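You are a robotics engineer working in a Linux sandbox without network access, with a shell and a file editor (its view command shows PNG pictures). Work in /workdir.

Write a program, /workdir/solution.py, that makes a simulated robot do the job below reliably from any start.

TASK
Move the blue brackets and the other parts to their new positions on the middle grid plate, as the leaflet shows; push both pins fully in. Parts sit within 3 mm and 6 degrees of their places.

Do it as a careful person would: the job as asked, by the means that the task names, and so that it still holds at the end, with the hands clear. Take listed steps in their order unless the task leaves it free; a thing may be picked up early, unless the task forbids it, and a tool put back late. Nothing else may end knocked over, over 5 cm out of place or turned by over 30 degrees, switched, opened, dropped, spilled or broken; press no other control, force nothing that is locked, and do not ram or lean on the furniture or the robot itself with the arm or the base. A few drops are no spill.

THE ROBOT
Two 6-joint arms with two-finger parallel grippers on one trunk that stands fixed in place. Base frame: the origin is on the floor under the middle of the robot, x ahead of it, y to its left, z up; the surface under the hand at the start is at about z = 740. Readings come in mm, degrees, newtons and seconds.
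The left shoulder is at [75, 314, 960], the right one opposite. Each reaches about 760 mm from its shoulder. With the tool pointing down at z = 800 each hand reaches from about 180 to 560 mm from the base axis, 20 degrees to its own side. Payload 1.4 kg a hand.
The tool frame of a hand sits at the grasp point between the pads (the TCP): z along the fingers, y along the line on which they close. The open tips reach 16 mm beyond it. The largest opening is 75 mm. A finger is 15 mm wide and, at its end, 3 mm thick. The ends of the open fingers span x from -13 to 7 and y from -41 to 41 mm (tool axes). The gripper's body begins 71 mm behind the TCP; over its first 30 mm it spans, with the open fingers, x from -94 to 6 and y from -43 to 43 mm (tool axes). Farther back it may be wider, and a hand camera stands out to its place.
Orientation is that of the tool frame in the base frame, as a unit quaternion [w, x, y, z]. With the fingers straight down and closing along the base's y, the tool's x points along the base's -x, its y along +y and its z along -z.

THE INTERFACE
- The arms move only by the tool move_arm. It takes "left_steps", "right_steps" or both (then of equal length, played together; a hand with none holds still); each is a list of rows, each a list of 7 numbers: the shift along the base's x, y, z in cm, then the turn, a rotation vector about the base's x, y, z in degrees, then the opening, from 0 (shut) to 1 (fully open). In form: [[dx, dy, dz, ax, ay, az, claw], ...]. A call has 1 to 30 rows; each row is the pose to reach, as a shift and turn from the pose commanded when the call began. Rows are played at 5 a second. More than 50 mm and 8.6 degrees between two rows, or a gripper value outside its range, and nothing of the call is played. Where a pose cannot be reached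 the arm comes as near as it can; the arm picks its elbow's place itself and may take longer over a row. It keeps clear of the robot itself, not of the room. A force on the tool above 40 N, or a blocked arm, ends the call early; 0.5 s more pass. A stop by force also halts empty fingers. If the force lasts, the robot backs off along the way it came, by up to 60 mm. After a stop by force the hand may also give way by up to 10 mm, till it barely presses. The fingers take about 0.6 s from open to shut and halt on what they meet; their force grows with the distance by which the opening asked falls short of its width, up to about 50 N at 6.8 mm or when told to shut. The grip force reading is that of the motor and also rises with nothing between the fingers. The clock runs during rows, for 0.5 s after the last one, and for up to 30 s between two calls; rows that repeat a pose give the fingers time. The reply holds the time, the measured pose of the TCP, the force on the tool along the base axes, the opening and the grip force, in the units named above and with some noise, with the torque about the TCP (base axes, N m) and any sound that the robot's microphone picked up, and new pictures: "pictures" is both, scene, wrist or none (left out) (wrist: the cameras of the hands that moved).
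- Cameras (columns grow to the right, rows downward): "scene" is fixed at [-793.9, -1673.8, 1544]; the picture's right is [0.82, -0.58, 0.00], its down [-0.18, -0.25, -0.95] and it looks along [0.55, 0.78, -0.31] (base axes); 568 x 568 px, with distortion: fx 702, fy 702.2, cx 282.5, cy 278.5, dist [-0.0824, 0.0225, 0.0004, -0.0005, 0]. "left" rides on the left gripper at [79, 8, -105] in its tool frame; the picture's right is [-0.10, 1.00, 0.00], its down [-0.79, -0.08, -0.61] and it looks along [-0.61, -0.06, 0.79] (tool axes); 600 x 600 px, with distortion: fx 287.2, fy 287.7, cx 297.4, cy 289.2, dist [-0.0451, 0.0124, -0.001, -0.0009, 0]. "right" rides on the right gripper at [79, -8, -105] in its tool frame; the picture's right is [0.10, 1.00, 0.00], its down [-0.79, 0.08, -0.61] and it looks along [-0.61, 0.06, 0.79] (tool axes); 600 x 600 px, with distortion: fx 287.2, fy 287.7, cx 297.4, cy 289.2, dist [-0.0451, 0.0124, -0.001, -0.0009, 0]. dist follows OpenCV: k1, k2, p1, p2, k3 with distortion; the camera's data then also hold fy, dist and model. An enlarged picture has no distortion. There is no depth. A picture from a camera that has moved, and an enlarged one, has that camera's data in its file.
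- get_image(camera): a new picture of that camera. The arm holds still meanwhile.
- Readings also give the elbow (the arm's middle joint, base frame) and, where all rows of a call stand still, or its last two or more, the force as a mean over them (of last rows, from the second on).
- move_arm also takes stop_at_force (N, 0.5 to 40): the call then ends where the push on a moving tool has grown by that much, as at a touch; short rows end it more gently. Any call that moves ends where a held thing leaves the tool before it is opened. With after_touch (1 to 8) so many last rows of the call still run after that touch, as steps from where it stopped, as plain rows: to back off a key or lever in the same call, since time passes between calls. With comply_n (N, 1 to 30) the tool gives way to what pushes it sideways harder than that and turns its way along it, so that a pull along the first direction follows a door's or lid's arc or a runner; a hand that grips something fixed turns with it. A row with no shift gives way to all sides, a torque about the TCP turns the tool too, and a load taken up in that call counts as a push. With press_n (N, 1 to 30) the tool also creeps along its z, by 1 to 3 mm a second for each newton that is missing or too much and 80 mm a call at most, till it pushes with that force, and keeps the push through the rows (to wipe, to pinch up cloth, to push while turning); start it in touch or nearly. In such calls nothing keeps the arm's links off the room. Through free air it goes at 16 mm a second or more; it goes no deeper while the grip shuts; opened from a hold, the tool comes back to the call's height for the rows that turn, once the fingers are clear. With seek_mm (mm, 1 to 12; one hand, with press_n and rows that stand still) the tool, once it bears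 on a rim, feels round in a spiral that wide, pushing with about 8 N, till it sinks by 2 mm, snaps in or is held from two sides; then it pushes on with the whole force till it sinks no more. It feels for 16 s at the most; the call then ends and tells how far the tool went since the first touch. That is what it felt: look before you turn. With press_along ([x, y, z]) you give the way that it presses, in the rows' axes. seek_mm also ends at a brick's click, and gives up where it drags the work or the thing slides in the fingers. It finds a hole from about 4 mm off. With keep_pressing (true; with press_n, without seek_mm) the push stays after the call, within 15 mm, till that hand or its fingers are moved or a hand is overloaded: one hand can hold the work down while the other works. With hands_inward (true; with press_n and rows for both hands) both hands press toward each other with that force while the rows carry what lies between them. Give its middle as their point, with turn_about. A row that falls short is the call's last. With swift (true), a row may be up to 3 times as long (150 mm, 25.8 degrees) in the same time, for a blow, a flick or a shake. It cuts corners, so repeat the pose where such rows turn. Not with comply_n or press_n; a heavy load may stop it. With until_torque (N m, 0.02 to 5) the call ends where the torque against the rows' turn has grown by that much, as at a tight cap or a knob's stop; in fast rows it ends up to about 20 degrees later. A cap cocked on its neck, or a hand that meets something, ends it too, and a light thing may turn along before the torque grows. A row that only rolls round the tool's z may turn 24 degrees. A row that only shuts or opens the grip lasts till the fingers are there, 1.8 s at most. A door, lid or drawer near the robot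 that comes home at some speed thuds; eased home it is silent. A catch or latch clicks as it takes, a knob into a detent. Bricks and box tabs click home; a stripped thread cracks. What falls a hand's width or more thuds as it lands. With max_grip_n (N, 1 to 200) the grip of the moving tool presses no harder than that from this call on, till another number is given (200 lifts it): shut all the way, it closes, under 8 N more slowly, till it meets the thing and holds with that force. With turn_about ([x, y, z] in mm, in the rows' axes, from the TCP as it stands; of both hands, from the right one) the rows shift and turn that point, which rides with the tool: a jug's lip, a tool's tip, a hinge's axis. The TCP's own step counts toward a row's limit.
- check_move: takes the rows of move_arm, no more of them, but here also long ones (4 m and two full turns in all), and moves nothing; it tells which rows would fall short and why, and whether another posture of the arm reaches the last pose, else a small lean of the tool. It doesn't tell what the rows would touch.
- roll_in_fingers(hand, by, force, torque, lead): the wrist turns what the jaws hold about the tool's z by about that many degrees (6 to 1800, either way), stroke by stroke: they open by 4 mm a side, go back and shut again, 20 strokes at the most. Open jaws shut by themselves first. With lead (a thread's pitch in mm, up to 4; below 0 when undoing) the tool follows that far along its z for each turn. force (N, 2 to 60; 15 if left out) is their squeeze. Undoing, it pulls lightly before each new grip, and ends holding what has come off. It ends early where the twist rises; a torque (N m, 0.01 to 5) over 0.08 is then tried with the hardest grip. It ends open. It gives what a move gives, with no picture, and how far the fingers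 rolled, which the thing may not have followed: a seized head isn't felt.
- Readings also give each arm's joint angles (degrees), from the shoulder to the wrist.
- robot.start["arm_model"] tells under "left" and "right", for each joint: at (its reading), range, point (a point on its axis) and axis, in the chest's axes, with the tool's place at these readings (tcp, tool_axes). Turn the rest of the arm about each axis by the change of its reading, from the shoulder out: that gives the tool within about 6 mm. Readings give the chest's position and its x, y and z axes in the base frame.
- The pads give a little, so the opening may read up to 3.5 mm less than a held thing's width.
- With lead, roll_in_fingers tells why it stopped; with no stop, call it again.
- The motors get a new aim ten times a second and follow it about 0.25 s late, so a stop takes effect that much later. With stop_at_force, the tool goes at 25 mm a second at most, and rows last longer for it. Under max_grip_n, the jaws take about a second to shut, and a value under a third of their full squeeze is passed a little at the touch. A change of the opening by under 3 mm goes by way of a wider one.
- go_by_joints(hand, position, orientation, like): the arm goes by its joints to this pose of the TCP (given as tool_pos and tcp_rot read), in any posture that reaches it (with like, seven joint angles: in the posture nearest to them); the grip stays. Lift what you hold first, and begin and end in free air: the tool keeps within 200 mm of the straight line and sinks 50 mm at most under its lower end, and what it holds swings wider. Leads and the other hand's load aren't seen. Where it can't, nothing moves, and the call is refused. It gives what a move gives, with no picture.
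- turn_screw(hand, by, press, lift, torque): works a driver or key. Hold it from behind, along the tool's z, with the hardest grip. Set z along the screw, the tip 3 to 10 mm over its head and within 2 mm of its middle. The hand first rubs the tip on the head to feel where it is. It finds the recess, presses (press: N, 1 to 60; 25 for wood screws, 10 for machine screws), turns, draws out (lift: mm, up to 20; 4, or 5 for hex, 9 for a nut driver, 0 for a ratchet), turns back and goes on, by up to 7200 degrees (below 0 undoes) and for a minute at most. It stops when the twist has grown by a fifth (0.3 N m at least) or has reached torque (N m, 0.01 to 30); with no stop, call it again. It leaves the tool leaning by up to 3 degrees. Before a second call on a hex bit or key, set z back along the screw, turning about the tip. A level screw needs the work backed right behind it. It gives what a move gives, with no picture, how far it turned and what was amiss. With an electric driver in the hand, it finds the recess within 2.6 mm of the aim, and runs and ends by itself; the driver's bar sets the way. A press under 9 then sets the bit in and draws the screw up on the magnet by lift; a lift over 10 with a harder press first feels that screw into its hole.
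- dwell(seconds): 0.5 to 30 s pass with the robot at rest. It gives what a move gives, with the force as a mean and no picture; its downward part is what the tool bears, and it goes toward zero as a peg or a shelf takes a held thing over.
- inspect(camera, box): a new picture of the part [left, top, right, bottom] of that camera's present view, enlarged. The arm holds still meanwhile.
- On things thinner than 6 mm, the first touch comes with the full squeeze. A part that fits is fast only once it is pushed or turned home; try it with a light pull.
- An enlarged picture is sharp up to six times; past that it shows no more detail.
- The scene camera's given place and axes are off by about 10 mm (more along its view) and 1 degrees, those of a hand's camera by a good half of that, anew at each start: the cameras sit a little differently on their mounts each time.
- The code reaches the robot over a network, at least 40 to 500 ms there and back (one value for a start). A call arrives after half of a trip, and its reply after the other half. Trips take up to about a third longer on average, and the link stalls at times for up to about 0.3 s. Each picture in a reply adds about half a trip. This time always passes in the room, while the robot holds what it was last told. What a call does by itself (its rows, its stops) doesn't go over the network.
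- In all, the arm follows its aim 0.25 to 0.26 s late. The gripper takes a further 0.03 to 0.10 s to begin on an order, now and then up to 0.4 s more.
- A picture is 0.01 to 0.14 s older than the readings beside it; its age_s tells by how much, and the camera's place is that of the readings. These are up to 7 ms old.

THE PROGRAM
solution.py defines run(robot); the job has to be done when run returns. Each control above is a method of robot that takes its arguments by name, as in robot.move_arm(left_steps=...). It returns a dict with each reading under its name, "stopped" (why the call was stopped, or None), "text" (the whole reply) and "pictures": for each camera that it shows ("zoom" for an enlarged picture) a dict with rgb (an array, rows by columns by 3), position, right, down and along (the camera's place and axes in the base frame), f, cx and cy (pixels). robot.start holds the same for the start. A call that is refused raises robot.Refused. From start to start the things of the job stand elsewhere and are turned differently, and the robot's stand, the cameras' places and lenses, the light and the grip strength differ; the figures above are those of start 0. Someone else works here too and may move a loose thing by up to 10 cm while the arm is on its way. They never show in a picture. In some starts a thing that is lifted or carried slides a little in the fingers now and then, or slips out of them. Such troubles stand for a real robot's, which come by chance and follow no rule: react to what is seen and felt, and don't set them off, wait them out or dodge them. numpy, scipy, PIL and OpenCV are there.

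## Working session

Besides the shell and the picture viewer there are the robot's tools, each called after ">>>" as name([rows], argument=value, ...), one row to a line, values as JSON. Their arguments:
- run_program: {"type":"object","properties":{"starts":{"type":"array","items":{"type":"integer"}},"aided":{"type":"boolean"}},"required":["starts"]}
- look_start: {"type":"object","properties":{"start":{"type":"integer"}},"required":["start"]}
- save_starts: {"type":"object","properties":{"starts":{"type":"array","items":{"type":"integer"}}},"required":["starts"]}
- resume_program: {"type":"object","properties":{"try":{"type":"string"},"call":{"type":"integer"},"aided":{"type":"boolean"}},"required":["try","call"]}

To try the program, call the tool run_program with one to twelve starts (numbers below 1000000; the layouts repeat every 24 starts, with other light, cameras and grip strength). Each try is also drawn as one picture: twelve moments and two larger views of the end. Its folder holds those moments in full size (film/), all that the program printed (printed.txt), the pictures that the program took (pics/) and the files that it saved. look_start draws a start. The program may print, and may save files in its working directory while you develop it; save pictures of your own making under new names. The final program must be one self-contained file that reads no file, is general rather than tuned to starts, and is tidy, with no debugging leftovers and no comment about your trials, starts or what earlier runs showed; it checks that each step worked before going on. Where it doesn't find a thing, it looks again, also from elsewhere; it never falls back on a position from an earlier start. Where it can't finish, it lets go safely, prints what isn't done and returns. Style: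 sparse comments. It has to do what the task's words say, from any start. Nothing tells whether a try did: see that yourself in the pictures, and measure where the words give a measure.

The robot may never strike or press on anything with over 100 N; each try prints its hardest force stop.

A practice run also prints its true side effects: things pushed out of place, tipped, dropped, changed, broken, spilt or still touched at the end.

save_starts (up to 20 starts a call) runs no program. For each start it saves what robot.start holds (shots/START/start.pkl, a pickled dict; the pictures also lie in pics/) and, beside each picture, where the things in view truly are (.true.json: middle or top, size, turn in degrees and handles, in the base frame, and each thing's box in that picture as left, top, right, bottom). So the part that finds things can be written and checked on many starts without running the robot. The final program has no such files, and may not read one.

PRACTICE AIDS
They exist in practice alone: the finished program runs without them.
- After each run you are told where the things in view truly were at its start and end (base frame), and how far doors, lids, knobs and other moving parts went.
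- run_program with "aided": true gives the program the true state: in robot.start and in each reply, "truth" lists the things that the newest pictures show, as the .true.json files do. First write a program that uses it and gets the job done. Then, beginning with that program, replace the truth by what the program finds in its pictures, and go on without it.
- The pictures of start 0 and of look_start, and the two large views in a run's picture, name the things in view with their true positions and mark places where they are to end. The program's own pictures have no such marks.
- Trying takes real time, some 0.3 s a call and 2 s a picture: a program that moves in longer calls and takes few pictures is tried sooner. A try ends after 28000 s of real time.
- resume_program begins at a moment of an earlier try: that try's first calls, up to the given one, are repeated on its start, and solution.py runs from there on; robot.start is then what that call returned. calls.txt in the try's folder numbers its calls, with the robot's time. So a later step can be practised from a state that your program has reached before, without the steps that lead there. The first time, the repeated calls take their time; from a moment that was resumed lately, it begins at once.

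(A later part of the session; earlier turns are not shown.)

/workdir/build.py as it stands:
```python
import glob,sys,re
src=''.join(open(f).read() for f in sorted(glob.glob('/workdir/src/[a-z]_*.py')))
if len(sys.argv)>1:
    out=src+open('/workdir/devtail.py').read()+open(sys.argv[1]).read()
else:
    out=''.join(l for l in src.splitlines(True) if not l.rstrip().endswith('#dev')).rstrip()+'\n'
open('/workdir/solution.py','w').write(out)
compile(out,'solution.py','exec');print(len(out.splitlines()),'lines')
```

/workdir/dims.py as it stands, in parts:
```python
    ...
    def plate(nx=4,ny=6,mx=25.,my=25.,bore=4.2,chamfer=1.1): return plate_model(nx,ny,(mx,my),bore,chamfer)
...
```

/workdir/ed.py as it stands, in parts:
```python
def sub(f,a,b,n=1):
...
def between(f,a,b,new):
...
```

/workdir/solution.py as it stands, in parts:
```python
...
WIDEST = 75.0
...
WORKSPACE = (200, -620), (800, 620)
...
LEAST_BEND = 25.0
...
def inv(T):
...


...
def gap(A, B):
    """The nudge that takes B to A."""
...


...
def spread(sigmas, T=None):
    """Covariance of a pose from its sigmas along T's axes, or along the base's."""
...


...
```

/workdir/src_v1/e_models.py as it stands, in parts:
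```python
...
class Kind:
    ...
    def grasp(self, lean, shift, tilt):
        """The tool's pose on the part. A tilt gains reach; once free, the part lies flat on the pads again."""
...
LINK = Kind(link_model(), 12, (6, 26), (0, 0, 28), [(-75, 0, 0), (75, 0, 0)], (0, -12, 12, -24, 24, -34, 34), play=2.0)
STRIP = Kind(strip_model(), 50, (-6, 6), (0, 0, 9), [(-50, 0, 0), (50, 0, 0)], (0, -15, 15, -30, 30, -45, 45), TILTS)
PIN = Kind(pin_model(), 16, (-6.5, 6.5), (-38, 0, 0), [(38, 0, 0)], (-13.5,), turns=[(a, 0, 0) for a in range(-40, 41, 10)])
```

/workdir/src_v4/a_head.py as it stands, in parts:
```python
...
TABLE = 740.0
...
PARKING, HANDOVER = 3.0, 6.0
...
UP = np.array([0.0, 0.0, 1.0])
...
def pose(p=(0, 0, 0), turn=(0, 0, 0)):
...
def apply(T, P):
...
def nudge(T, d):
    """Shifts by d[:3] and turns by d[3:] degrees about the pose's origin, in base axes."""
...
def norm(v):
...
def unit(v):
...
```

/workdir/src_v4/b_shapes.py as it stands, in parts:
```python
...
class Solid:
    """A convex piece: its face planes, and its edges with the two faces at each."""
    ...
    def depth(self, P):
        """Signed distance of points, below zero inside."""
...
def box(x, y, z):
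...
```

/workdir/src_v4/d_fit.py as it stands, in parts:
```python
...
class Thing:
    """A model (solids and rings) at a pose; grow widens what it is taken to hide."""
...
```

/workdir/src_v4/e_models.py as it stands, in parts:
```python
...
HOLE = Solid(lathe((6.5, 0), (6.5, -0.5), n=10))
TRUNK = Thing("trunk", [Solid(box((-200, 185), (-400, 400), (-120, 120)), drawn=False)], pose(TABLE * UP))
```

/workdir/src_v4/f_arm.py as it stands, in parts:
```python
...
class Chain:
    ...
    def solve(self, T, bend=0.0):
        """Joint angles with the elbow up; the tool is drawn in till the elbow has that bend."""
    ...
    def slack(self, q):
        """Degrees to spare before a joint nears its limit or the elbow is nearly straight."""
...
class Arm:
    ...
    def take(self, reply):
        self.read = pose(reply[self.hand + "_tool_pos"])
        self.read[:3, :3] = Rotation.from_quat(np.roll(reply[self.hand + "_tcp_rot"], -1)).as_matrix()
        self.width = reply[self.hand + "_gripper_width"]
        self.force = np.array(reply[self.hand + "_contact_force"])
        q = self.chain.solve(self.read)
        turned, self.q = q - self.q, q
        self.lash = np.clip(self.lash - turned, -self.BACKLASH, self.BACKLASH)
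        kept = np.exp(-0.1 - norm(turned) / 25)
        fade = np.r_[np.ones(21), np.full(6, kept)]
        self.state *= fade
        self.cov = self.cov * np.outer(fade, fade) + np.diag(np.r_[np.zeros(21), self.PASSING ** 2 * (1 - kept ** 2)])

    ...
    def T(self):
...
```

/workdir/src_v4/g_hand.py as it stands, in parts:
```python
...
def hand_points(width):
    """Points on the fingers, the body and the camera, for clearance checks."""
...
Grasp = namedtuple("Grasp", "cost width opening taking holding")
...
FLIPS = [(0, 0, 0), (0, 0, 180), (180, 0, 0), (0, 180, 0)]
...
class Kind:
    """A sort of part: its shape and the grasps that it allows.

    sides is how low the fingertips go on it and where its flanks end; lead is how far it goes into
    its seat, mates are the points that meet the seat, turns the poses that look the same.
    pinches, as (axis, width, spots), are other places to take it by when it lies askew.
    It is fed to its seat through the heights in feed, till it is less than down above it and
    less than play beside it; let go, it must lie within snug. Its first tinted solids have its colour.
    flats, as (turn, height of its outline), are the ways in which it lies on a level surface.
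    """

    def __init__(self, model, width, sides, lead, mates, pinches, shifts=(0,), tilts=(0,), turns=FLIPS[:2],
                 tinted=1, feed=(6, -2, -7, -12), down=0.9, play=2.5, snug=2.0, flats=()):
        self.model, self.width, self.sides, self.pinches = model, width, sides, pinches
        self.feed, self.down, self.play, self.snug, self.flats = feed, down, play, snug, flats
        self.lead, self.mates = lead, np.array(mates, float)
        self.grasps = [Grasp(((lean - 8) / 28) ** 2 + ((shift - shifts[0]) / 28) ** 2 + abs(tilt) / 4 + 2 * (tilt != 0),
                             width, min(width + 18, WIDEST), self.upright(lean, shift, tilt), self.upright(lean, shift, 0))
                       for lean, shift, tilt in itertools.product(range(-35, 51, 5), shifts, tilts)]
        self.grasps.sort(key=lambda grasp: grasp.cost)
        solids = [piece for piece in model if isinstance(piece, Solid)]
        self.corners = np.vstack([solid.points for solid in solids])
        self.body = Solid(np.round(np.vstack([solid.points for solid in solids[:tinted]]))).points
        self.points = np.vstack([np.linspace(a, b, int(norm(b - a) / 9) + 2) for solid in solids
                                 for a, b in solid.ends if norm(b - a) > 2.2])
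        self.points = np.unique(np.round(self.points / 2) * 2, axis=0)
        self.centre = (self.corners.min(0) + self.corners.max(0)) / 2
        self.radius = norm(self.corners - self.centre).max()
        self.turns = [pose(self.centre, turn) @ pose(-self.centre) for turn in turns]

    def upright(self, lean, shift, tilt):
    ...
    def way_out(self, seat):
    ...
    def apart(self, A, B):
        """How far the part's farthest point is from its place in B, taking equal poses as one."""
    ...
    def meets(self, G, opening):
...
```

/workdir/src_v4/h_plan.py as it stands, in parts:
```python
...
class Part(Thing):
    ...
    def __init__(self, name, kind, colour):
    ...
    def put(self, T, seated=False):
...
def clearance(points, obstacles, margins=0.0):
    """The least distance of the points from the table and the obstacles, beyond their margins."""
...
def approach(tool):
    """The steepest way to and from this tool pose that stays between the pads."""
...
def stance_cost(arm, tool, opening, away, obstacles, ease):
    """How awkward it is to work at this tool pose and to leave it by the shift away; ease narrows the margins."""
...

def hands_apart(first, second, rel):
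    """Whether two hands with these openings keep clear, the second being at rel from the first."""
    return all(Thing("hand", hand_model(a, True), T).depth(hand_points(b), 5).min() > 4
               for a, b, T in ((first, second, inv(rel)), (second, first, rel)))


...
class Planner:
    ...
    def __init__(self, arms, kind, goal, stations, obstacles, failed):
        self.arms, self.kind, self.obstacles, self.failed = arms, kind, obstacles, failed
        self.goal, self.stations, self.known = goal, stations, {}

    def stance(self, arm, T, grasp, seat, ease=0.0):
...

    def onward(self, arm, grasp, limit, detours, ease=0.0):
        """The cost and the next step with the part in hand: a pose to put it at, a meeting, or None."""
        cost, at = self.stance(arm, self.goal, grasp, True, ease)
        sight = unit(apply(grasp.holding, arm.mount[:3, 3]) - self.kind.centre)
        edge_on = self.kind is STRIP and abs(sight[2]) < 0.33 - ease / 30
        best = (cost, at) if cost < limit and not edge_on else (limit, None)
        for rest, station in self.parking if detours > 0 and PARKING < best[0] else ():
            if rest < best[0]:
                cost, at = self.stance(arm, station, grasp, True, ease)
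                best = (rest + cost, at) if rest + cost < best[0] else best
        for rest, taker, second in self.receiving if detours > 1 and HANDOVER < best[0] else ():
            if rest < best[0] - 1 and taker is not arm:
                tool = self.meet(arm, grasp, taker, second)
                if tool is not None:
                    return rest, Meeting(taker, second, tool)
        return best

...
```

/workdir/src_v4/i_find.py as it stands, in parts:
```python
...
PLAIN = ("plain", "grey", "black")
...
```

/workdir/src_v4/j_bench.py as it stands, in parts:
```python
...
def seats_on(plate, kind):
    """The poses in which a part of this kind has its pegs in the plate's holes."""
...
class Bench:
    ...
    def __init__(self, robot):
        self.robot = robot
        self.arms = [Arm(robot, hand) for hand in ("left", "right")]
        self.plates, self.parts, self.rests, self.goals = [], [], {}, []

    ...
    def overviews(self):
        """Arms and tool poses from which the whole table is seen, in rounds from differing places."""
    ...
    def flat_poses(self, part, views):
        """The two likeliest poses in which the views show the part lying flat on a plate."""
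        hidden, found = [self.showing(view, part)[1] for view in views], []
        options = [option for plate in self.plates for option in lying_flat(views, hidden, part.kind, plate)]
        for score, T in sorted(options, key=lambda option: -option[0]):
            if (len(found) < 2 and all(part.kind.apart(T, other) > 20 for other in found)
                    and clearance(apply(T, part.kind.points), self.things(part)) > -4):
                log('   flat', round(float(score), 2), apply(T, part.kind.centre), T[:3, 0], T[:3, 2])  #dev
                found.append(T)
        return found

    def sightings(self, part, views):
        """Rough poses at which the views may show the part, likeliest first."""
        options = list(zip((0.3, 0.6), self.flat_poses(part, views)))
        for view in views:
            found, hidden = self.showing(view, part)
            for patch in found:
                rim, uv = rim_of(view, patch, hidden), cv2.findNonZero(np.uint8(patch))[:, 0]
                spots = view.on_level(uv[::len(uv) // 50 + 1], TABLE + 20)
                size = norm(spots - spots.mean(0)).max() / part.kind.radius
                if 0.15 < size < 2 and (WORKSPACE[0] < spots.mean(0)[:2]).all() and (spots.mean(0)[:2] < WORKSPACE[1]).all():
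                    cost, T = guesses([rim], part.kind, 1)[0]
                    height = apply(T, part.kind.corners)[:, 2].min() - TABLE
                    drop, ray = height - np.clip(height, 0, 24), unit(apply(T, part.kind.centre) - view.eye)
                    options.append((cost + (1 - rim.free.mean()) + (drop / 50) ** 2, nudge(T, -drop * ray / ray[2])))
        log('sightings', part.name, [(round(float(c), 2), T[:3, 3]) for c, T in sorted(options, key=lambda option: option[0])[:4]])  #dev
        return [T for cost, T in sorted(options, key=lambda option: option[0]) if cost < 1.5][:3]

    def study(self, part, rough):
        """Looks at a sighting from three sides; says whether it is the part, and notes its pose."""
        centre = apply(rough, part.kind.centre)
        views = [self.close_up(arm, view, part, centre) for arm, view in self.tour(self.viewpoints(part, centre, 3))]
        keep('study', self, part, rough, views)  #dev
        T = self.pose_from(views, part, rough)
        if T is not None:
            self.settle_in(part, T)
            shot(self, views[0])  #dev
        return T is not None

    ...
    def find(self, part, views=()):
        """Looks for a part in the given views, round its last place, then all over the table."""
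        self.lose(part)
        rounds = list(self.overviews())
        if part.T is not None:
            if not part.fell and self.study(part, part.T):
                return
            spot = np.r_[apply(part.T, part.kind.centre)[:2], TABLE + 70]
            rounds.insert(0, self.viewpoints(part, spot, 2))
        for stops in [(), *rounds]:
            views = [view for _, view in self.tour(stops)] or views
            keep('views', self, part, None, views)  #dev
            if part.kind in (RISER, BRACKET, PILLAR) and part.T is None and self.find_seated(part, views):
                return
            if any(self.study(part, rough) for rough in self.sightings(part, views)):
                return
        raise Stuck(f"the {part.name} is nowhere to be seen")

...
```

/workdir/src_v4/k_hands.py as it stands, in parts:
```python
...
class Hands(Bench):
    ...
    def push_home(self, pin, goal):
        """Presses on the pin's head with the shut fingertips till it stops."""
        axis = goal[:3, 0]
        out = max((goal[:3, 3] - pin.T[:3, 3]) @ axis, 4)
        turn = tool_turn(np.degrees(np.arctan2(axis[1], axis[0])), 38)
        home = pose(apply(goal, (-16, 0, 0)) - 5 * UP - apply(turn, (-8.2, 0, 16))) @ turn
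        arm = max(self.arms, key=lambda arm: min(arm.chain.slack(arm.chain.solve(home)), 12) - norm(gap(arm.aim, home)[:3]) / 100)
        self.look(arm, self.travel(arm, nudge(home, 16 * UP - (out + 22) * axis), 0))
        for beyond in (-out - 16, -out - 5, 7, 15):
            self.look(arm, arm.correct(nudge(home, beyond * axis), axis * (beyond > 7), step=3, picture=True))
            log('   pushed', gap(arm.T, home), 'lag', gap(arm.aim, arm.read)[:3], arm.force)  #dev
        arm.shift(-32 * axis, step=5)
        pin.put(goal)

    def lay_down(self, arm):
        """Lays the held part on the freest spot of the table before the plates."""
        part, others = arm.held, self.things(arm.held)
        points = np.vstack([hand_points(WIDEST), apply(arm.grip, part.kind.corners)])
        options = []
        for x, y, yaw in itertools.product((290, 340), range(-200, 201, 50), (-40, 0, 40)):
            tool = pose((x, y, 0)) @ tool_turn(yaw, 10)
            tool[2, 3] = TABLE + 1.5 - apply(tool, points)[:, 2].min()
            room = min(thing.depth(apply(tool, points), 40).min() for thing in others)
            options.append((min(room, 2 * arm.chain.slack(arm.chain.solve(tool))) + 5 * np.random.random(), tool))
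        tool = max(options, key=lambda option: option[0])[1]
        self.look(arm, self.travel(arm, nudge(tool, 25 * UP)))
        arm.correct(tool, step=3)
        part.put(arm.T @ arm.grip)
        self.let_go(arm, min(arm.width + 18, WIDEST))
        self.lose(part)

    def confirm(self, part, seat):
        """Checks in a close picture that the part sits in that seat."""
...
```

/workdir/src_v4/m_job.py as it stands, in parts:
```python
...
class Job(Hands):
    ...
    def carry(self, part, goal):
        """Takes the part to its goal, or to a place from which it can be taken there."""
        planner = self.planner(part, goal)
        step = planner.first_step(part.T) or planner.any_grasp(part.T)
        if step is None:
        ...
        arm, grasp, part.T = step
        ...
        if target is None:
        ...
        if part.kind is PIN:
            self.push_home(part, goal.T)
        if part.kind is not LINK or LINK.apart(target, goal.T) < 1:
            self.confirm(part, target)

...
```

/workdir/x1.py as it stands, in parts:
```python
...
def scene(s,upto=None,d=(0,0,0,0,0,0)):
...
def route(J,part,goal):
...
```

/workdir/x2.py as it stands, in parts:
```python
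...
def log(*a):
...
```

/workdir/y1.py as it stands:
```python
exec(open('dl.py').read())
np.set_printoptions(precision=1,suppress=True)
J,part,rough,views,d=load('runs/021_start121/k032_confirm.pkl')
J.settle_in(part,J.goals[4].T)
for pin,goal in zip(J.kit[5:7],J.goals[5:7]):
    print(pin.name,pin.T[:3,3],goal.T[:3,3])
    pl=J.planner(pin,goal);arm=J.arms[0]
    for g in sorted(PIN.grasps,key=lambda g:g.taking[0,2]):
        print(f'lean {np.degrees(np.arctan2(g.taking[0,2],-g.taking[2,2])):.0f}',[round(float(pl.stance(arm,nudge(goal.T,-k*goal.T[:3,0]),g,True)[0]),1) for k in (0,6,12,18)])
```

```bash
cd /workdir && python3 - <<'E'
from ed import *
sub('e_models.py','TRUNK = Thing("trunk", [Solid(box((-200, 185), (-400, 400), (-120, 120)), drawn=False)], pose(TABLE * UP))',
 'TRUNK = Thing("trunk", [Solid(box((-200, 180), (-455, 455), (-120, 130)), drawn=False)], pose(TABLE * UP))')
sub('h_plan.py','''        self.goal, self.stations, self.known = goal, stations, {}
''','''        self.stations, self.known, self.targets = stations, {}, [(0.0, goal)]
        if kind is PIN:
            # A pin may be let go short of home, as it is pushed in afterwards.
            self.targets.append((1.0, nudge(goal, 12 * kind.way_out(goal))))
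''')
between('h_plan.py','''        cost, at = self.stance(arm, self.goal, grasp, True, ease)
''','''        for rest, taker, second in self.receiving''','''        sight = unit(apply(grasp.holding, arm.mount[:3, 3]) - self.kind.centre)
        edge_on = self.kind is STRIP and abs(sight[2]) < 0.33 - ease / 30
        best = limit, None
        for rest, target in () if edge_on else self.targets:
            best = self.cheaper(best, rest, arm, target, grasp, ease)
        for rest, station in self.parking if detours > 0 and PARKING < best[0] else ():
            best = self.cheaper(best, rest, arm, station, grasp, ease)
''')
sub('h_plan.py','''    def onward(self''','''    def cheaper(self, best, rest, arm, seat, grasp, ease):
        """The cost and the pose of putting the part in that seat, if that beats best."""
        if rest >= best[0]:
            return best
        cost, at = self.stance(arm, seat, grasp, True, ease)
        return (rest + cost, at) if rest + cost < best[0] else best

    def onward(self''')
sub('m_job.py','''            self.push_home(part, goal.T)
        if part.kind is not LINK or LINK.apart(target, goal.T) < 1:
''','''            self.push_home(part, goal.T)
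        elif part.kind is not LINK or LINK.apart(target, goal.T) < 1:
''')
sub('m_job.py','''            self.push_home(part, goal.T)
            self.confirm(part, goal.T)
''','''            self.push_home(part, goal.T)
''')
sub('k_hands.py','''        pin.put(goal)
''','''        pin.put(goal)
        self.confirm(pin, goal)
''')
sub('j_bench.py','''    def sightings(self, part, views):
        """Rough poses at which the views may show the part, likeliest first."""
        options = list(zip((0.3, 0.6), self.flat_poses(part, views)))
''','''    def sightings(self, part, views, tried):
        """Rough poses at which the views may show the part, likeliest first."""
        def doubt(option):
            centre = apply(option[1], part.kind.centre)
            on_plate = any(plate.depth(np.array([[*centre[:2], TABLE + 10]]))[0] < 0 for plate in self.plates)
            return (option[0] + 0.4 * (on_plate and part.colour in PLAIN and part.T is None)
                    + 0.4 * sum(norm(centre - apply(T, part.kind.centre)) < 20 for T in tried))

        options = list(zip((0.3, 0.6), self.flat_poses(part, views)))
''')
between('j_bench.py','''        log('sightings',''','''    def study(''','''        options = sorted((option for option in options if option[0] < 1.5), key=doubt)
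        log('sightings', part.name, [(round(float(doubt(o)), 2), o[1][:3, 3]) for o in options[:4]])  #dev
        return [T for _, T in options[:3]]

''')
sub('j_bench.py','''        rounds = list(self.overviews())
''','''        rounds, tried = list(self.overviews()), []
''')
sub('j_bench.py','''            if any(self.study(part, rough) for rough in self.sightings(part, views)):
                return
''','''            for rough in self.sightings(part, views, tried):
                if self.study(part, rough):
                    return
                tried.append(rough)
''')
E
python3 build.py opt0.py; python3 x2.py runs/021_start121/k011_views.pkl runs/021_start121/k019_views.pkl | grep -v flat; python3 y1.py | head -3
cat > y3.py <<'E'
exec(open('x1.py').read().split("if __name__")[0])
for name in ('first pin','second pin'):
  for s in range(24):
    J,part,goal=scene(s,name,(-13,-8,0,0,0,0));print(s,f'yaw{np.degrees(np.arctan2(part.T[1,0],part.T[0,0])):.0f}',route(J,part,goal),flush=True)
E
python3 y3.py | sed 's/  */ /g'
```

```text
1934 lines
== runs/021_start121/k011_views.pkl first pin 4 []
sightings first pin [(0.5, array([362.77, 310.95, 768.51])), (0.51, array([358.5 , 358.7 , 766.78])), (0.54, array([360.42, 360.16, 768.66])), (0.55, array([380.61, 309.64, 769.75]))]
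   1.9s
== runs/021_start121/k019_views.pkl second pin 4 []
sightings second pin [(0.51, array([358.5 , 358.7 , 766.78])), (0.54, array([360.42, 360.16, 768.66])), (0.7, array([417.23, 156.14, 767.88])), (0.75, array([596.26, 314.19, 767.18]))]
   1.7s
first pin [362.4 310.4 761.1] [527.4 -16.2 802. ]
lean -35 [inf, inf, inf, inf]
lean -30 [inf, inf, inf, inf]
0 yaw-12 l c0.4 w16 at[-12.5 0. 3.2] from [456.7 414.9 760.8] z[ 0.7 -0.1 -0.7] tilt0 to [531. -10. 802.] bend118 0s
1 yaw2 l c0.1 w16 at[-12.5 0. 2.5] from [362.3 312.6 760.8] z[ 0.5 0. -0.8] tilt0 to [519. -10. 802.] bend140 | r c0.4 w16 at[-12.5 0. 3.2] from [519. -10. 802.] z[ 0.4 0.2 -0.9] tilt10 to [531. -10. 802.] bend63 1s
2 yaw4 l c0.4 w16 at[-12.5 0. 3.2] from [465.2 419.3 760.8] z[ 0.7 0. -0.7] tilt0 to [531. -10. 802.] bend120 0s
3 yaw13 l c0.4 w16 at[-12.5 0. 3.2] from [432.2 438. 760.8] z[ 0.7 0.2 -0.7] tilt0 to [531. -10. 802.] bend127 0s
4 yaw25 l c0.1 w16 at[-12.5 0. 2.5] from [352.7 419.4 760.8] z[ 0.5 0.2 -0.8] tilt0 to [519. -10. 802.] bend137 | r c0.4 w16 at[-12.5 0. 3.2] from [519. -10. 802.] z[ 0.4 0.2 -0.9] tilt10 to [531. -10. 802.] bend63 1s
5 yaw-14 l c0.4 w16 at[-12.5 0. 3.2] from [416. 452.5 760.8] z[ 0.6 -0.2 -0.7] tilt0 to [531. -10. 802.] bend120 0s
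6 yaw-10 l c0.4 w16 at[-12.5 0. 3.2] from [395.5 353.4 760.8] z[ 0.7 -0.1 -0.7] tilt0 to [531. -10. 802.] bend139 0s
7 yaw-13 l c0.4 w16 at[-12.5 0. 3.2] from [430.4 445.2 760.8] z[ 0.7 -0.2 -0.7] tilt0 to [531. -10. 802.] bend119 0s
8 yaw28 l c0.4 w16 at[-12.5 0. 3.2] from [387.1 300.4 760.8] z[ 0.6 0.3 -0.7] tilt0 to [531. -10. 802.] bend139 0s
9 yaw30 l c0.0 w16 at[-12.5 0. 2. ] from [346. 377.5 760.8] z[ 0.4 0.2 -0.9] tilt0 to [519. -10. 802.] bend135 | r c0.4 w16 at[-12.5 0. 3.2] from [519. -10. 802.] z[ 0.4 0.2 -0.9] tilt10 to [531. -10. 802.] bend63 1s
10 yaw-1 l c0.4 w16 at[-12.5 0. 3.2] from [386.1 392.2 760.8] z[ 0.7 -0. -0.7] tilt0 to [531. -10. 802.] bend140 0s
11 yaw8 l c0.4 w16 at[-12.5 0. 3.2] from [444.9 419.6 760.8] z[ 0.7 0.1 -0.7] tilt0 to [531. -10. 802.] bend125 0s
12 yaw-5 l c0.4 w16 at[-12.5 0. 3.2] from [402.4 388.1 760.8] z[ 0.7 -0.1 -0.7] tilt0 to [531. -10. 802.] bend135 0s
13 yaw-6 l c0.0 w16 at[-12.5 0. 2. ] from [360. 297.3 760.8] z[ 0.5 -0. -0.9] tilt0 to [519. -10. 802.] bend135 | r c0.4 w16 at[-12.5 0. 3.2] from [519. -10. 802.] z[ 0.4 0.2 -0.9] tilt10 to [531. -10. 802.] bend63 1s
14 yaw-31 l c0.4 w16 at[-12.5 0. 3.2] from [337.8 444.4 760.8] z[ 0.6 -0.3 -0.7] tilt0 to [531. -10. 802.] bend124 0s
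15 yaw-10 l c0.4 w16 at[-12.5 0. 3.2] from [479.5 430.4 760.8] z[ 0.7 -0.1 -0.7] tilt0 to [531. -10. 802.] bend112 0s
16 yaw26 l c0.4 w16 at[-12.5 0. 3.2] from [431.2 437.4 760.8] z[ 0.6 0.3 -0.7] tilt0 to [531. -10. 802.] bend128 0s
17 yaw-16 l c0.0 w16 at[-12.5 0. 2. ] from [344.3 346.1 760.8] z[ 0.4 -0.3 -0.9] tilt-10 to [519. -10. 802.] bend129 | r c0.4 w16 at[-12.5 0. 3.2] from [519. -10. 802.] z[ 0.4 0.2 -0.9] tilt10 to [531. -10. 802.] bend63 0s
18 yaw-24 l c0.4 w16 at[-12.5 0. 3.2] from [347.7 428.8 760.8] z[ 0.6 -0.3 -0.7] tilt0 to [531. -10. 802.] bend131 0s
19 yaw33 l c0.4 w16 at[-12.5 0. 3.2] from [426.4 448.6 760.8] z[ 0.6 0.4 -0.7] tilt0 to [531. -10. 802.] bend127 0s
20 yaw26 l c0.4 w16 at[-12.5 0. 3.2] from [467.2 408.4 760.8] z[ 0.6 0.3 -0.7] tilt0 to [531. -10. 802.] bend120 0s
21 yaw-27 l c0.4 w16 at[-12.5 0. 3.2] from [368.8 446.8 760.8] z[ 0.6 -0.3 -0.7] tilt0 to [531. -10. 802.] bend122 0s
22 yaw21 l c0.4 w16 at[-12.5 0. 3.2] from [411.8 444.5 760.8] z[ 0.6 0.2 -0.7] tilt0 to [531. -10. 802.] bend132 0s
23 yaw29 l c0.4 w16 at[-12.5 0. 3.2] from [395.6 395.4 760.8] z[ 0.6 0.3 -0.7] tilt0 to [531. -10. 802.] bend138 0s
0 yaw-12 l c0.4 w16 at[-12.5 0. 3.2] from [466.7 461.9 760.8] z[ 0.7 -0.1 -0.7] tilt0 to [531. 140. 802.] bend109 0s
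1 yaw2 l c0.0 w16 at[-12.5 0. 2. ] from [360.7 360.6 760.8] z[ 0.5 0. -0.9] tilt0 to [519. 140. 802.] bend134 | l c0.4 w16 at[-12.5 0. 3.2] from [519. 140. 802.] z[ 0.4 -0. -0.9] tilt-0 to [531. 140. 802.] bend78 1s
2 yaw4 l c0.4 w16 at[-12.5 0. 3.2] from [461.8 467.1 760.8] z[ 0.7 0. -0.7] tilt0 to [531. 140. 802.] bend115 0s
3 yaw13 l c0.4 w16 at[-12.5 0. 3.2] from [421.4 484.8 760.8] z[ 0.7 0.2 -0.7] tilt0 to [531. 140. 802.] bend124 0s
4 yaw25 l c0.1 w16 at[-12.5 0. 1. ] from [332.4 462.9 760.8] z[ 0.3 0.1 -1. ] tilt0 to [519. 140. 802.] bend120 | l c0.4 w16 at[-12.5 0. 3.2] from [519. 140. 802.] z[ 0.4 -0. -0.9] tilt-0 to [531. 140. 802.] bend78 1s
5 yaw-14 l c0.4 w16 at[-12.5 0. 3.2] from [427.6 499.1 760.8] z[ 0.6 -0.2 -0.7] tilt0 to [531. 140. 802.] bend110 0s
6 yaw-10 l c0.4 w16 at[-12.5 0. 3.2] from [403.8 400.6 760.8] z[ 0.7 -0.1 -0.7] tilt0 to [531. 140. 802.] bend132 0s
7 yaw-13 l c0.4 w16 at[-12.5 0. 3.2] from [441.2 492. 760.8] z[ 0.7 -0.2 -0.7] tilt0 to [531. 140. 802.] bend109 0s
8 yaw28 l c0.4 w16 at[-12.5 0. 3.2] from [364.6 342.8 760.8] z[ 0.6 0.3 -0.7] tilt0 to [531. 140. 802.] bend146 0s
9 yaw30 l c0.0 w16 at[-12.5 0. 1.5] from [322. 419. 760.8] z[ 0.2 0.3 -0.9] tilt10 to [519. 140. 802.] bend131 | l c0.4 w16 at[-12.5 0. 3.2] from [519. 140. 802.] z[ 0.4 -0. -0.9] tilt-0 to [531. 140. 802.] bend78 1s
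10 yaw-1 l c0.4 w16 at[-12.5 0. 3.2] from [386.9 440.2 760.8] z[ 0.7 -0. -0.7] tilt0 to [531. 140. 802.] bend133 0s
11 yaw8 l c0.4 w16 at[-12.5 0. 3.2] from [438.3 467.2 760.8] z[ 0.7 0.1 -0.7] tilt0 to [531. 140. 802.] bend122 0s
12 yaw-5 l c0.4 w16 at[-12.5 0. 3.2] from [406.6 435.9 760.8] z[ 0.7 -0.1 -0.7] tilt0 to [531. 140. 802.] bend129 0s
13 yaw-6 l c0.0 w16 at[-12.5 0. 2. ] from [365.1 345.1 760.8] z[ 0.5 -0. -0.9] tilt0 to [519. 140. 802.] bend133 | l c0.4 w16 at[-12.5 0. 3.2] from [519. 140. 802.] z[ 0.4 -0. -0.9] tilt-0 to [531. 140. 802.] bend78 1s
14 yaw-31 l c0.4 w16 at[-12.5 0. 3.2] from [362.5 485.5 760.8] z[ 0.6 -0.3 -0.7] tilt0 to [531. 140. 802.] bend112 0s
15 yaw-10 l c0.4 w16 at[-12.5 0. 3.2] from [487.8 477.6 760.8] z[ 0.7 -0.1 -0.7] tilt0 to [531. 140. 802.] bend103 0s
16 yaw26 l c0.4 w16 at[-12.5 0. 3.2] from [410.1 480.5 760.8] z[ 0.6 0.3 -0.7] tilt0 to [531. 140. 802.] bend128 0s
17 yaw-16 l c0.0 w16 at[-12.5 0. 2. ] from [357.5 392.2 760.8] z[ 0.4 -0.1 -0.9] tilt0 to [519. 140. 802.] bend128 | l c0.4 w16 at[-12.5 0. 3.2] from [519. 140. 802.] z[ 0.4 -0. -0.9] tilt-0 to [531. 140. 802.] bend78 1s
18 yaw-24 l c0.4 w16 at[-12.5 0. 3.2] from [367.2 472.6 760.8] z[ 0.6 -0.3 -0.7] tilt0 to [531. 140. 802.] bend119 0s
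19 yaw33 l c0.4 w16 at[-12.5 0. 3.2] from [400.3 488.9 760.8] z[ 0.6 0.4 -0.7] tilt0 to [531. 140. 802.] bend129 0s
20 yaw26 l c0.4 w16 at[-12.5 0. 3.2] from [446.1 451.5 760.8] z[ 0.6 0.3 -0.7] tilt0 to [531. 140. 802.] bend123 0s
21 yaw-27 l c0.4 w16 at[-12.5 0. 3.2] from [390.6 489.6 760.8] z[ 0.6 -0.3 -0.7] tilt0 to [531. 140. 802.] bend110 0s
22 yaw21 l c0.4 w16 at[-12.5 0. 3.2] from [394.6 489.3 760.8] z[ 0.6 0.2 -0.7] tilt0 to [531. 140. 802.] bend130 0s
23 yaw29 l c0.4 w16 at[-12.5 0. 3.2] from [372.3 437.4 760.8] z[ 0.6 0.3 -0.7] tilt0 to [531. 140. 802.] bend141 0s
```

```bash
cd /workdir && python3 build.py && awk 'length>120{print FILENAME":"FNR": "length}' src/*.py | while read l; do f=$(echo $l | cut -d: -f1); n=$(echo $l | cut -d: -f2); sed -n ${n}p $f | grep -v '#dev$' | sed "s|^|$f:$n |"; done; python3 -m pyflakes solution.py; python3 - <<'E'
import ast,re,collections
s=open('/workdir/solution.py').read();t=ast.parse(s)
names=collections.Counter(re.findall(r'[A-Za-z_]\w*',s))
for n in ast.walk(t):
    if isinstance(n,(ast.FunctionDef,ast.ClassDef)) and names[n.name]<2: print('unused def',n.name)
    if isinstance(n,ast.FunctionDef):
        st={x.id for x in ast.walk(n) if isinstance(x,ast.Name) and isinstance(x.ctx,ast.Store)}|{a.arg for a in n.args.args}
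        ld={x.id for x in ast.walk(n) if isinstance(x,ast.Name) and isinstance(x.ctx,ast.Load)}
        u=st-ld-{'_','self'}
        if u: print(n.name,u)
for n in t.body:
    if isinstance(n,ast.Assign):
        for x in ast.walk(n.targets[0]):
            if isinstance(x,ast.Name) and names[x.id]<2: print('unused const',x.id)
at=collections.defaultdict(set)
for x in ast.walk(t):
    if isinstance(x,ast.Attribute): at[x.attr].add(type(x.ctx).__name__)
print([a for a,c in at.items() if c=={'Store'}])
E
```

```text
1826 lines
src/f_arm.py:56         return min((q - self.range[:, 0]).min() - 4, (self.range[:, 1] - q).min() - 4, (q[2] - self.zero[2] - LEAST_BEND) / 2)
src/g_hand.py:74                              width, min(width + 18, WIDEST), self.upright(lean, shift, tilt), self.upright(lean, shift, 0))
src/g_hand.py:147             (0, -12, 12, -24, 24, -34, 34), turns=FLIPS, feed=(23, 14, 7, 2.5, 2.5, 2.5, 2.5), down=4, play=1.6, snug=2.8,
src/h_plan.py:55     options = [(option, tool) for option in (T @ turn for turn in kind.turns) for tool in [option @ G] if tool[2, 2] < -0.2]
src/h_plan.py:62                                else not any(kind.meets(inv(option) @ nudge(tool, k * away), grasp.opening) for k in (0, 0.5))):
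src/i_find.py:93             turns = Rotation.from_rotvec(jitter * rng.standard_normal((30, 3)) * (np.arange(30) > 0)[:, None], degrees=True)
src/j_bench.py:179         mask = edges | (cv2.morphologyEx(np.uint8(mask & ~hidden & ~tops), cv2.MORPH_OPEN, np.ones((2 + int(scale),) * 2)) > 0)
src/j_bench.py:184         return [T for plate in self.plates for T in seats_on(plate, kind)] + [goal.T for goal in self.goals if goal.kind is kind]
src/j_bench.py:241                 if 0.15 < size < 2 and (WORKSPACE[0] < spots.mean(0)[:2]).all() and (spots.mean(0)[:2] < WORKSPACE[1]).all():
src/j_bench.py:270                     own = [patch for patch, n in zip(found, inside) if n == max(inside) or n > 0.8 * patch.sum() and count > 1]
src/k_hands.py:142         arm = max(self.arms, key=lambda arm: min(arm.chain.slack(arm.chain.solve(home)), 12) - norm(gap(arm.aim, home)[:3]) / 100)
src/k_hands.py:171         doubt = spread({LINK: [2, 0.7, 0.5, 0.5, 0.3, 0.5], PIN: [2, 0.4, 0.4, 0, 0.5, 0.5]}.get(part.kind, [0.7] * 6), seat)
flat_poses {'score'}
['__doc__', 'force']
python3.13: No module named pyflakes
```

```bash
cd /workdir && python3 - <<'E'
from ed import *
sub('f_arm.py','''        return min((q - self.range[:, 0]).min() - 4, (self.range[:, 1] - q).min() - 4, (q[2] - self.zero[2] - LEAST_BEND) / 2)
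''','''        to_limit = np.minimum(q - self.range[:, 0], self.range[:, 1] - q).min()
        return min(to_limit - 4, (q[2] - self.zero[2] - LEAST_BEND) / 2)
''')
sub('f_arm.py','''        self.force = np.array(reply[self.hand + "_contact_force"])
''','''        self.force = np.array(reply[self.hand + "_contact_force"])  #dev
''')
between('g_hand.py','''        self.grasps = [Grasp(((lean - 8)''','''        self.grasps.sort(''','''        self.grasps = []
        for lean, shift, tilt in itertools.product(range(-35, 51, 5), shifts, tilts):
            cost = ((lean - 8) / 28) ** 2 + ((shift - shifts[0]) / 28) ** 2 + abs(tilt) / 4 + 2 * (tilt != 0)
            self.grasps.append(Grasp(cost, width, min(width + 18, WIDEST),
                                     self.upright(lean, shift, tilt), self.upright(lean, shift, 0)))
''')
sub('g_hand.py','''            (0, -12, 12, -24, 24, -34, 34), turns=FLIPS, feed=(23, 14, 7, 2.5, 2.5, 2.5, 2.5), down=4, play=1.6, snug=2.8,
            flats=''','''            (0, -12, 12, -24, 24, -34, 34), turns=FLIPS, feed=(23, 14, 7, 2.5, 2.5, 2.5, 2.5),
            down=4, play=1.6, snug=2.8, flats=''')
between('g_hand.py','''    """A sort of part: its shape''','''    def __init__(self, model, width''','''    """A sort of part: its shape, the grasps that it allows and how it goes into its seat.

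    sides: how low the fingertips go on it, and where its flanks end
    lead, mates: how far it goes into its seat, and the points that meet the seat
    pinches: (axis, width, spots) by which to take it when it lies askew
    shifts, tilts: the upright grasps, along the part and across it
    turns: the turns after which it looks the same
    tinted: how many of its solids have its colour
    feed: the heights through which it is fed to its seat
    down, play, snug: how far it may be above and beside its seat when let go, and off it afterwards
    flats: (turn, height of its outline) for each way in which it lies on a level surface
    """

''')
between('h_plan.py','''    options = [(option, tool) for option in (T @ turn''','''def hands_apart''','''    options = [(T @ turn, T @ turn @ G) for turn in kind.turns]
    options = sorted((pair for pair in options if pair[1][2, 2] < -0.2),
                     key=lambda pair: pair[1][2, 1] ** 2 - min(arm.chain.slack(arm.chain.solve(pair[1])), 25) / 50)
    best = np.inf, None
    for option, tool in options[:4]:
        away = (kind.lead + 10) * kind.way_out(T) if seat else 24 * approach(tool)
        cost = stance_cost(arm, tool, grasp.opening, away, obstacles, ease)
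        if cost >= best[0]:
            continue
        if seat:
            free = clearance(apply(tool, hand_points(grasp.width)), obstacles) > 1.5 - ease
        else:
            free = not any(kind.meets(inv(option) @ nudge(tool, k * away), grasp.opening) for k in (0, 0.5))
        best = (cost, option) if free else best
    return best


''')
sub('i_find.py','''            turns = Rotation.from_rotvec(jitter * rng.standard_normal((30, 3)) * (np.arange(30) > 0)[:, None], degrees=True)
            R = (turns.as_matrix()[:, None] @ R[best]).reshape(-1, 3, 3)
''','''            turns = jitter * rng.standard_normal((30, 3)) * (np.arange(30) > 0)[:, None]
            R = (Rotation.from_rotvec(turns, degrees=True).as_matrix()[:, None] @ R[best]).reshape(-1, 3, 3)
''')
sub('j_bench.py','''        mask = edges | (cv2.morphologyEx(np.uint8(mask & ~hidden & ~tops), cv2.MORPH_OPEN, np.ones((2 + int(scale),) * 2)) > 0)
''','''        solid = cv2.morphologyEx(np.uint8(mask & ~hidden & ~tops), cv2.MORPH_OPEN, np.ones((2 + int(scale),) * 2))
        mask = edges | (solid > 0)
''')
sub('j_bench.py','''        return [T for plate in self.plates for T in seats_on(plate, kind)] + [goal.T for goal in self.goals if goal.kind is kind]
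''','''        return ([T for plate in self.plates for T in seats_on(plate, kind)]
                + [goal.T for goal in self.goals if goal.kind is kind])
''')
sub('j_bench.py','''                size = norm(spots - spots.mean(0)).max() / part.kind.radius
                if 0.15 < size < 2 and (WORKSPACE[0] < spots.mean(0)[:2]).all() and (spots.mean(0)[:2] < WORKSPACE[1]).all():
''','''                middle = spots.mean(0)
                size = norm(spots - middle).max() / part.kind.radius
                if 0.15 < size < 2 and (WORKSPACE[0] < middle[:2]).all() and (middle[:2] < WORKSPACE[1]).all():
''')
sub('j_bench.py','''                    own = [patch for patch, n in zip(found, inside) if n == max(inside) or n > 0.8 * patch.sum() and count > 1]
''','''                    own = [patch for patch, n in zip(found, inside)
                           if n == max(inside) or n > 0.8 * patch.sum() and count > 1]
''')
sub('j_bench.py','''        for score, T in sorted(options, key=lambda option: -option[0]):
''','''        for _, T in sorted(options, key=lambda option: -option[0]):
''')
sub('j_bench.py',"round(float(score), 2), apply(T, part.kind.centre)","round(float(_), 2), apply(T, part.kind.centre)")
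sub('k_hands.py','''        arm = max(self.arms, key=lambda arm: min(arm.chain.slack(arm.chain.solve(home)), 12) - norm(gap(arm.aim, home)[:3]) / 100)
''','''        arm = max(self.arms, key=lambda arm: min(arm.chain.slack(arm.chain.solve(home)), 12)
                  - norm(gap(arm.aim, home)[:3]) / 100)
''')
sub('k_hands.py','''        doubt = spread({LINK: [2, 0.7, 0.5, 0.5, 0.3, 0.5], PIN: [2, 0.4, 0.4, 0, 0.5, 0.5]}.get(part.kind, [0.7] * 6), seat)
''','''        sliding = {LINK: [2, 0.7, 0.5, 0.5, 0.3, 0.5], PIN: [2, 0.4, 0.4, 0, 0.5, 0.5]}
        doubt = spread(sliding.get(part.kind, [0.7] * 6), seat)
''')
sub('k_hands.py','''        """Lays the held part on the freest spot of the table before the plates."""''','''        """Lays the held part on one of the freest spots of the table before the plates."""''')
sub('k_hands.py','5 * np.random.random()','5 * self.rng.random()')
sub('j_bench.py','''        self.robot = robot
        self.arms''','''        self.robot, self.rng = robot, np.random.default_rng(0)
        self.arms''')
E
python3 build.py && awk 'length>120' solution.py; python3 y3.py | sed 's/  */ /g' | head -3; grep -n "pose_from\|^class\|^def " solution.py | wc -l
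```

```text
1842 lines
0 yaw-12 l c0.4 w16 at[-12.5 0. 3.2] from [456.7 414.9 760.8] z[ 0.7 -0.1 -0.7] tilt0 to [531. -10. 802.] bend118 0s
1 yaw2 l c0.1 w16 at[-12.5 0. 2.5] from [362.3 312.6 760.8] z[ 0.5 0. -0.8] tilt0 to [519. -10. 802.] bend140 | r c0.4 w16 at[-12.5 0. 3.2] from [519. -10. 802.] z[ 0.4 0.2 -0.9] tilt10 to [531. -10. 802.] bend63 1s
2 yaw4 l c0.4 w16 at[-12.5 0. 3.2] from [465.2 419.3 760.8] z[ 0.7 0. -0.7] tilt0 to [531. -10. 802.] bend120 0s
73
```

```bash
cd /workdir && rm -rf src_v5 && cp -r src src_v5 && python3 build.py opt0.py && df -h /workdir | tail -1 && nproc
```

```text
1951 lines
/dev/vda        252G  8.2G   73G  11% /
2
```

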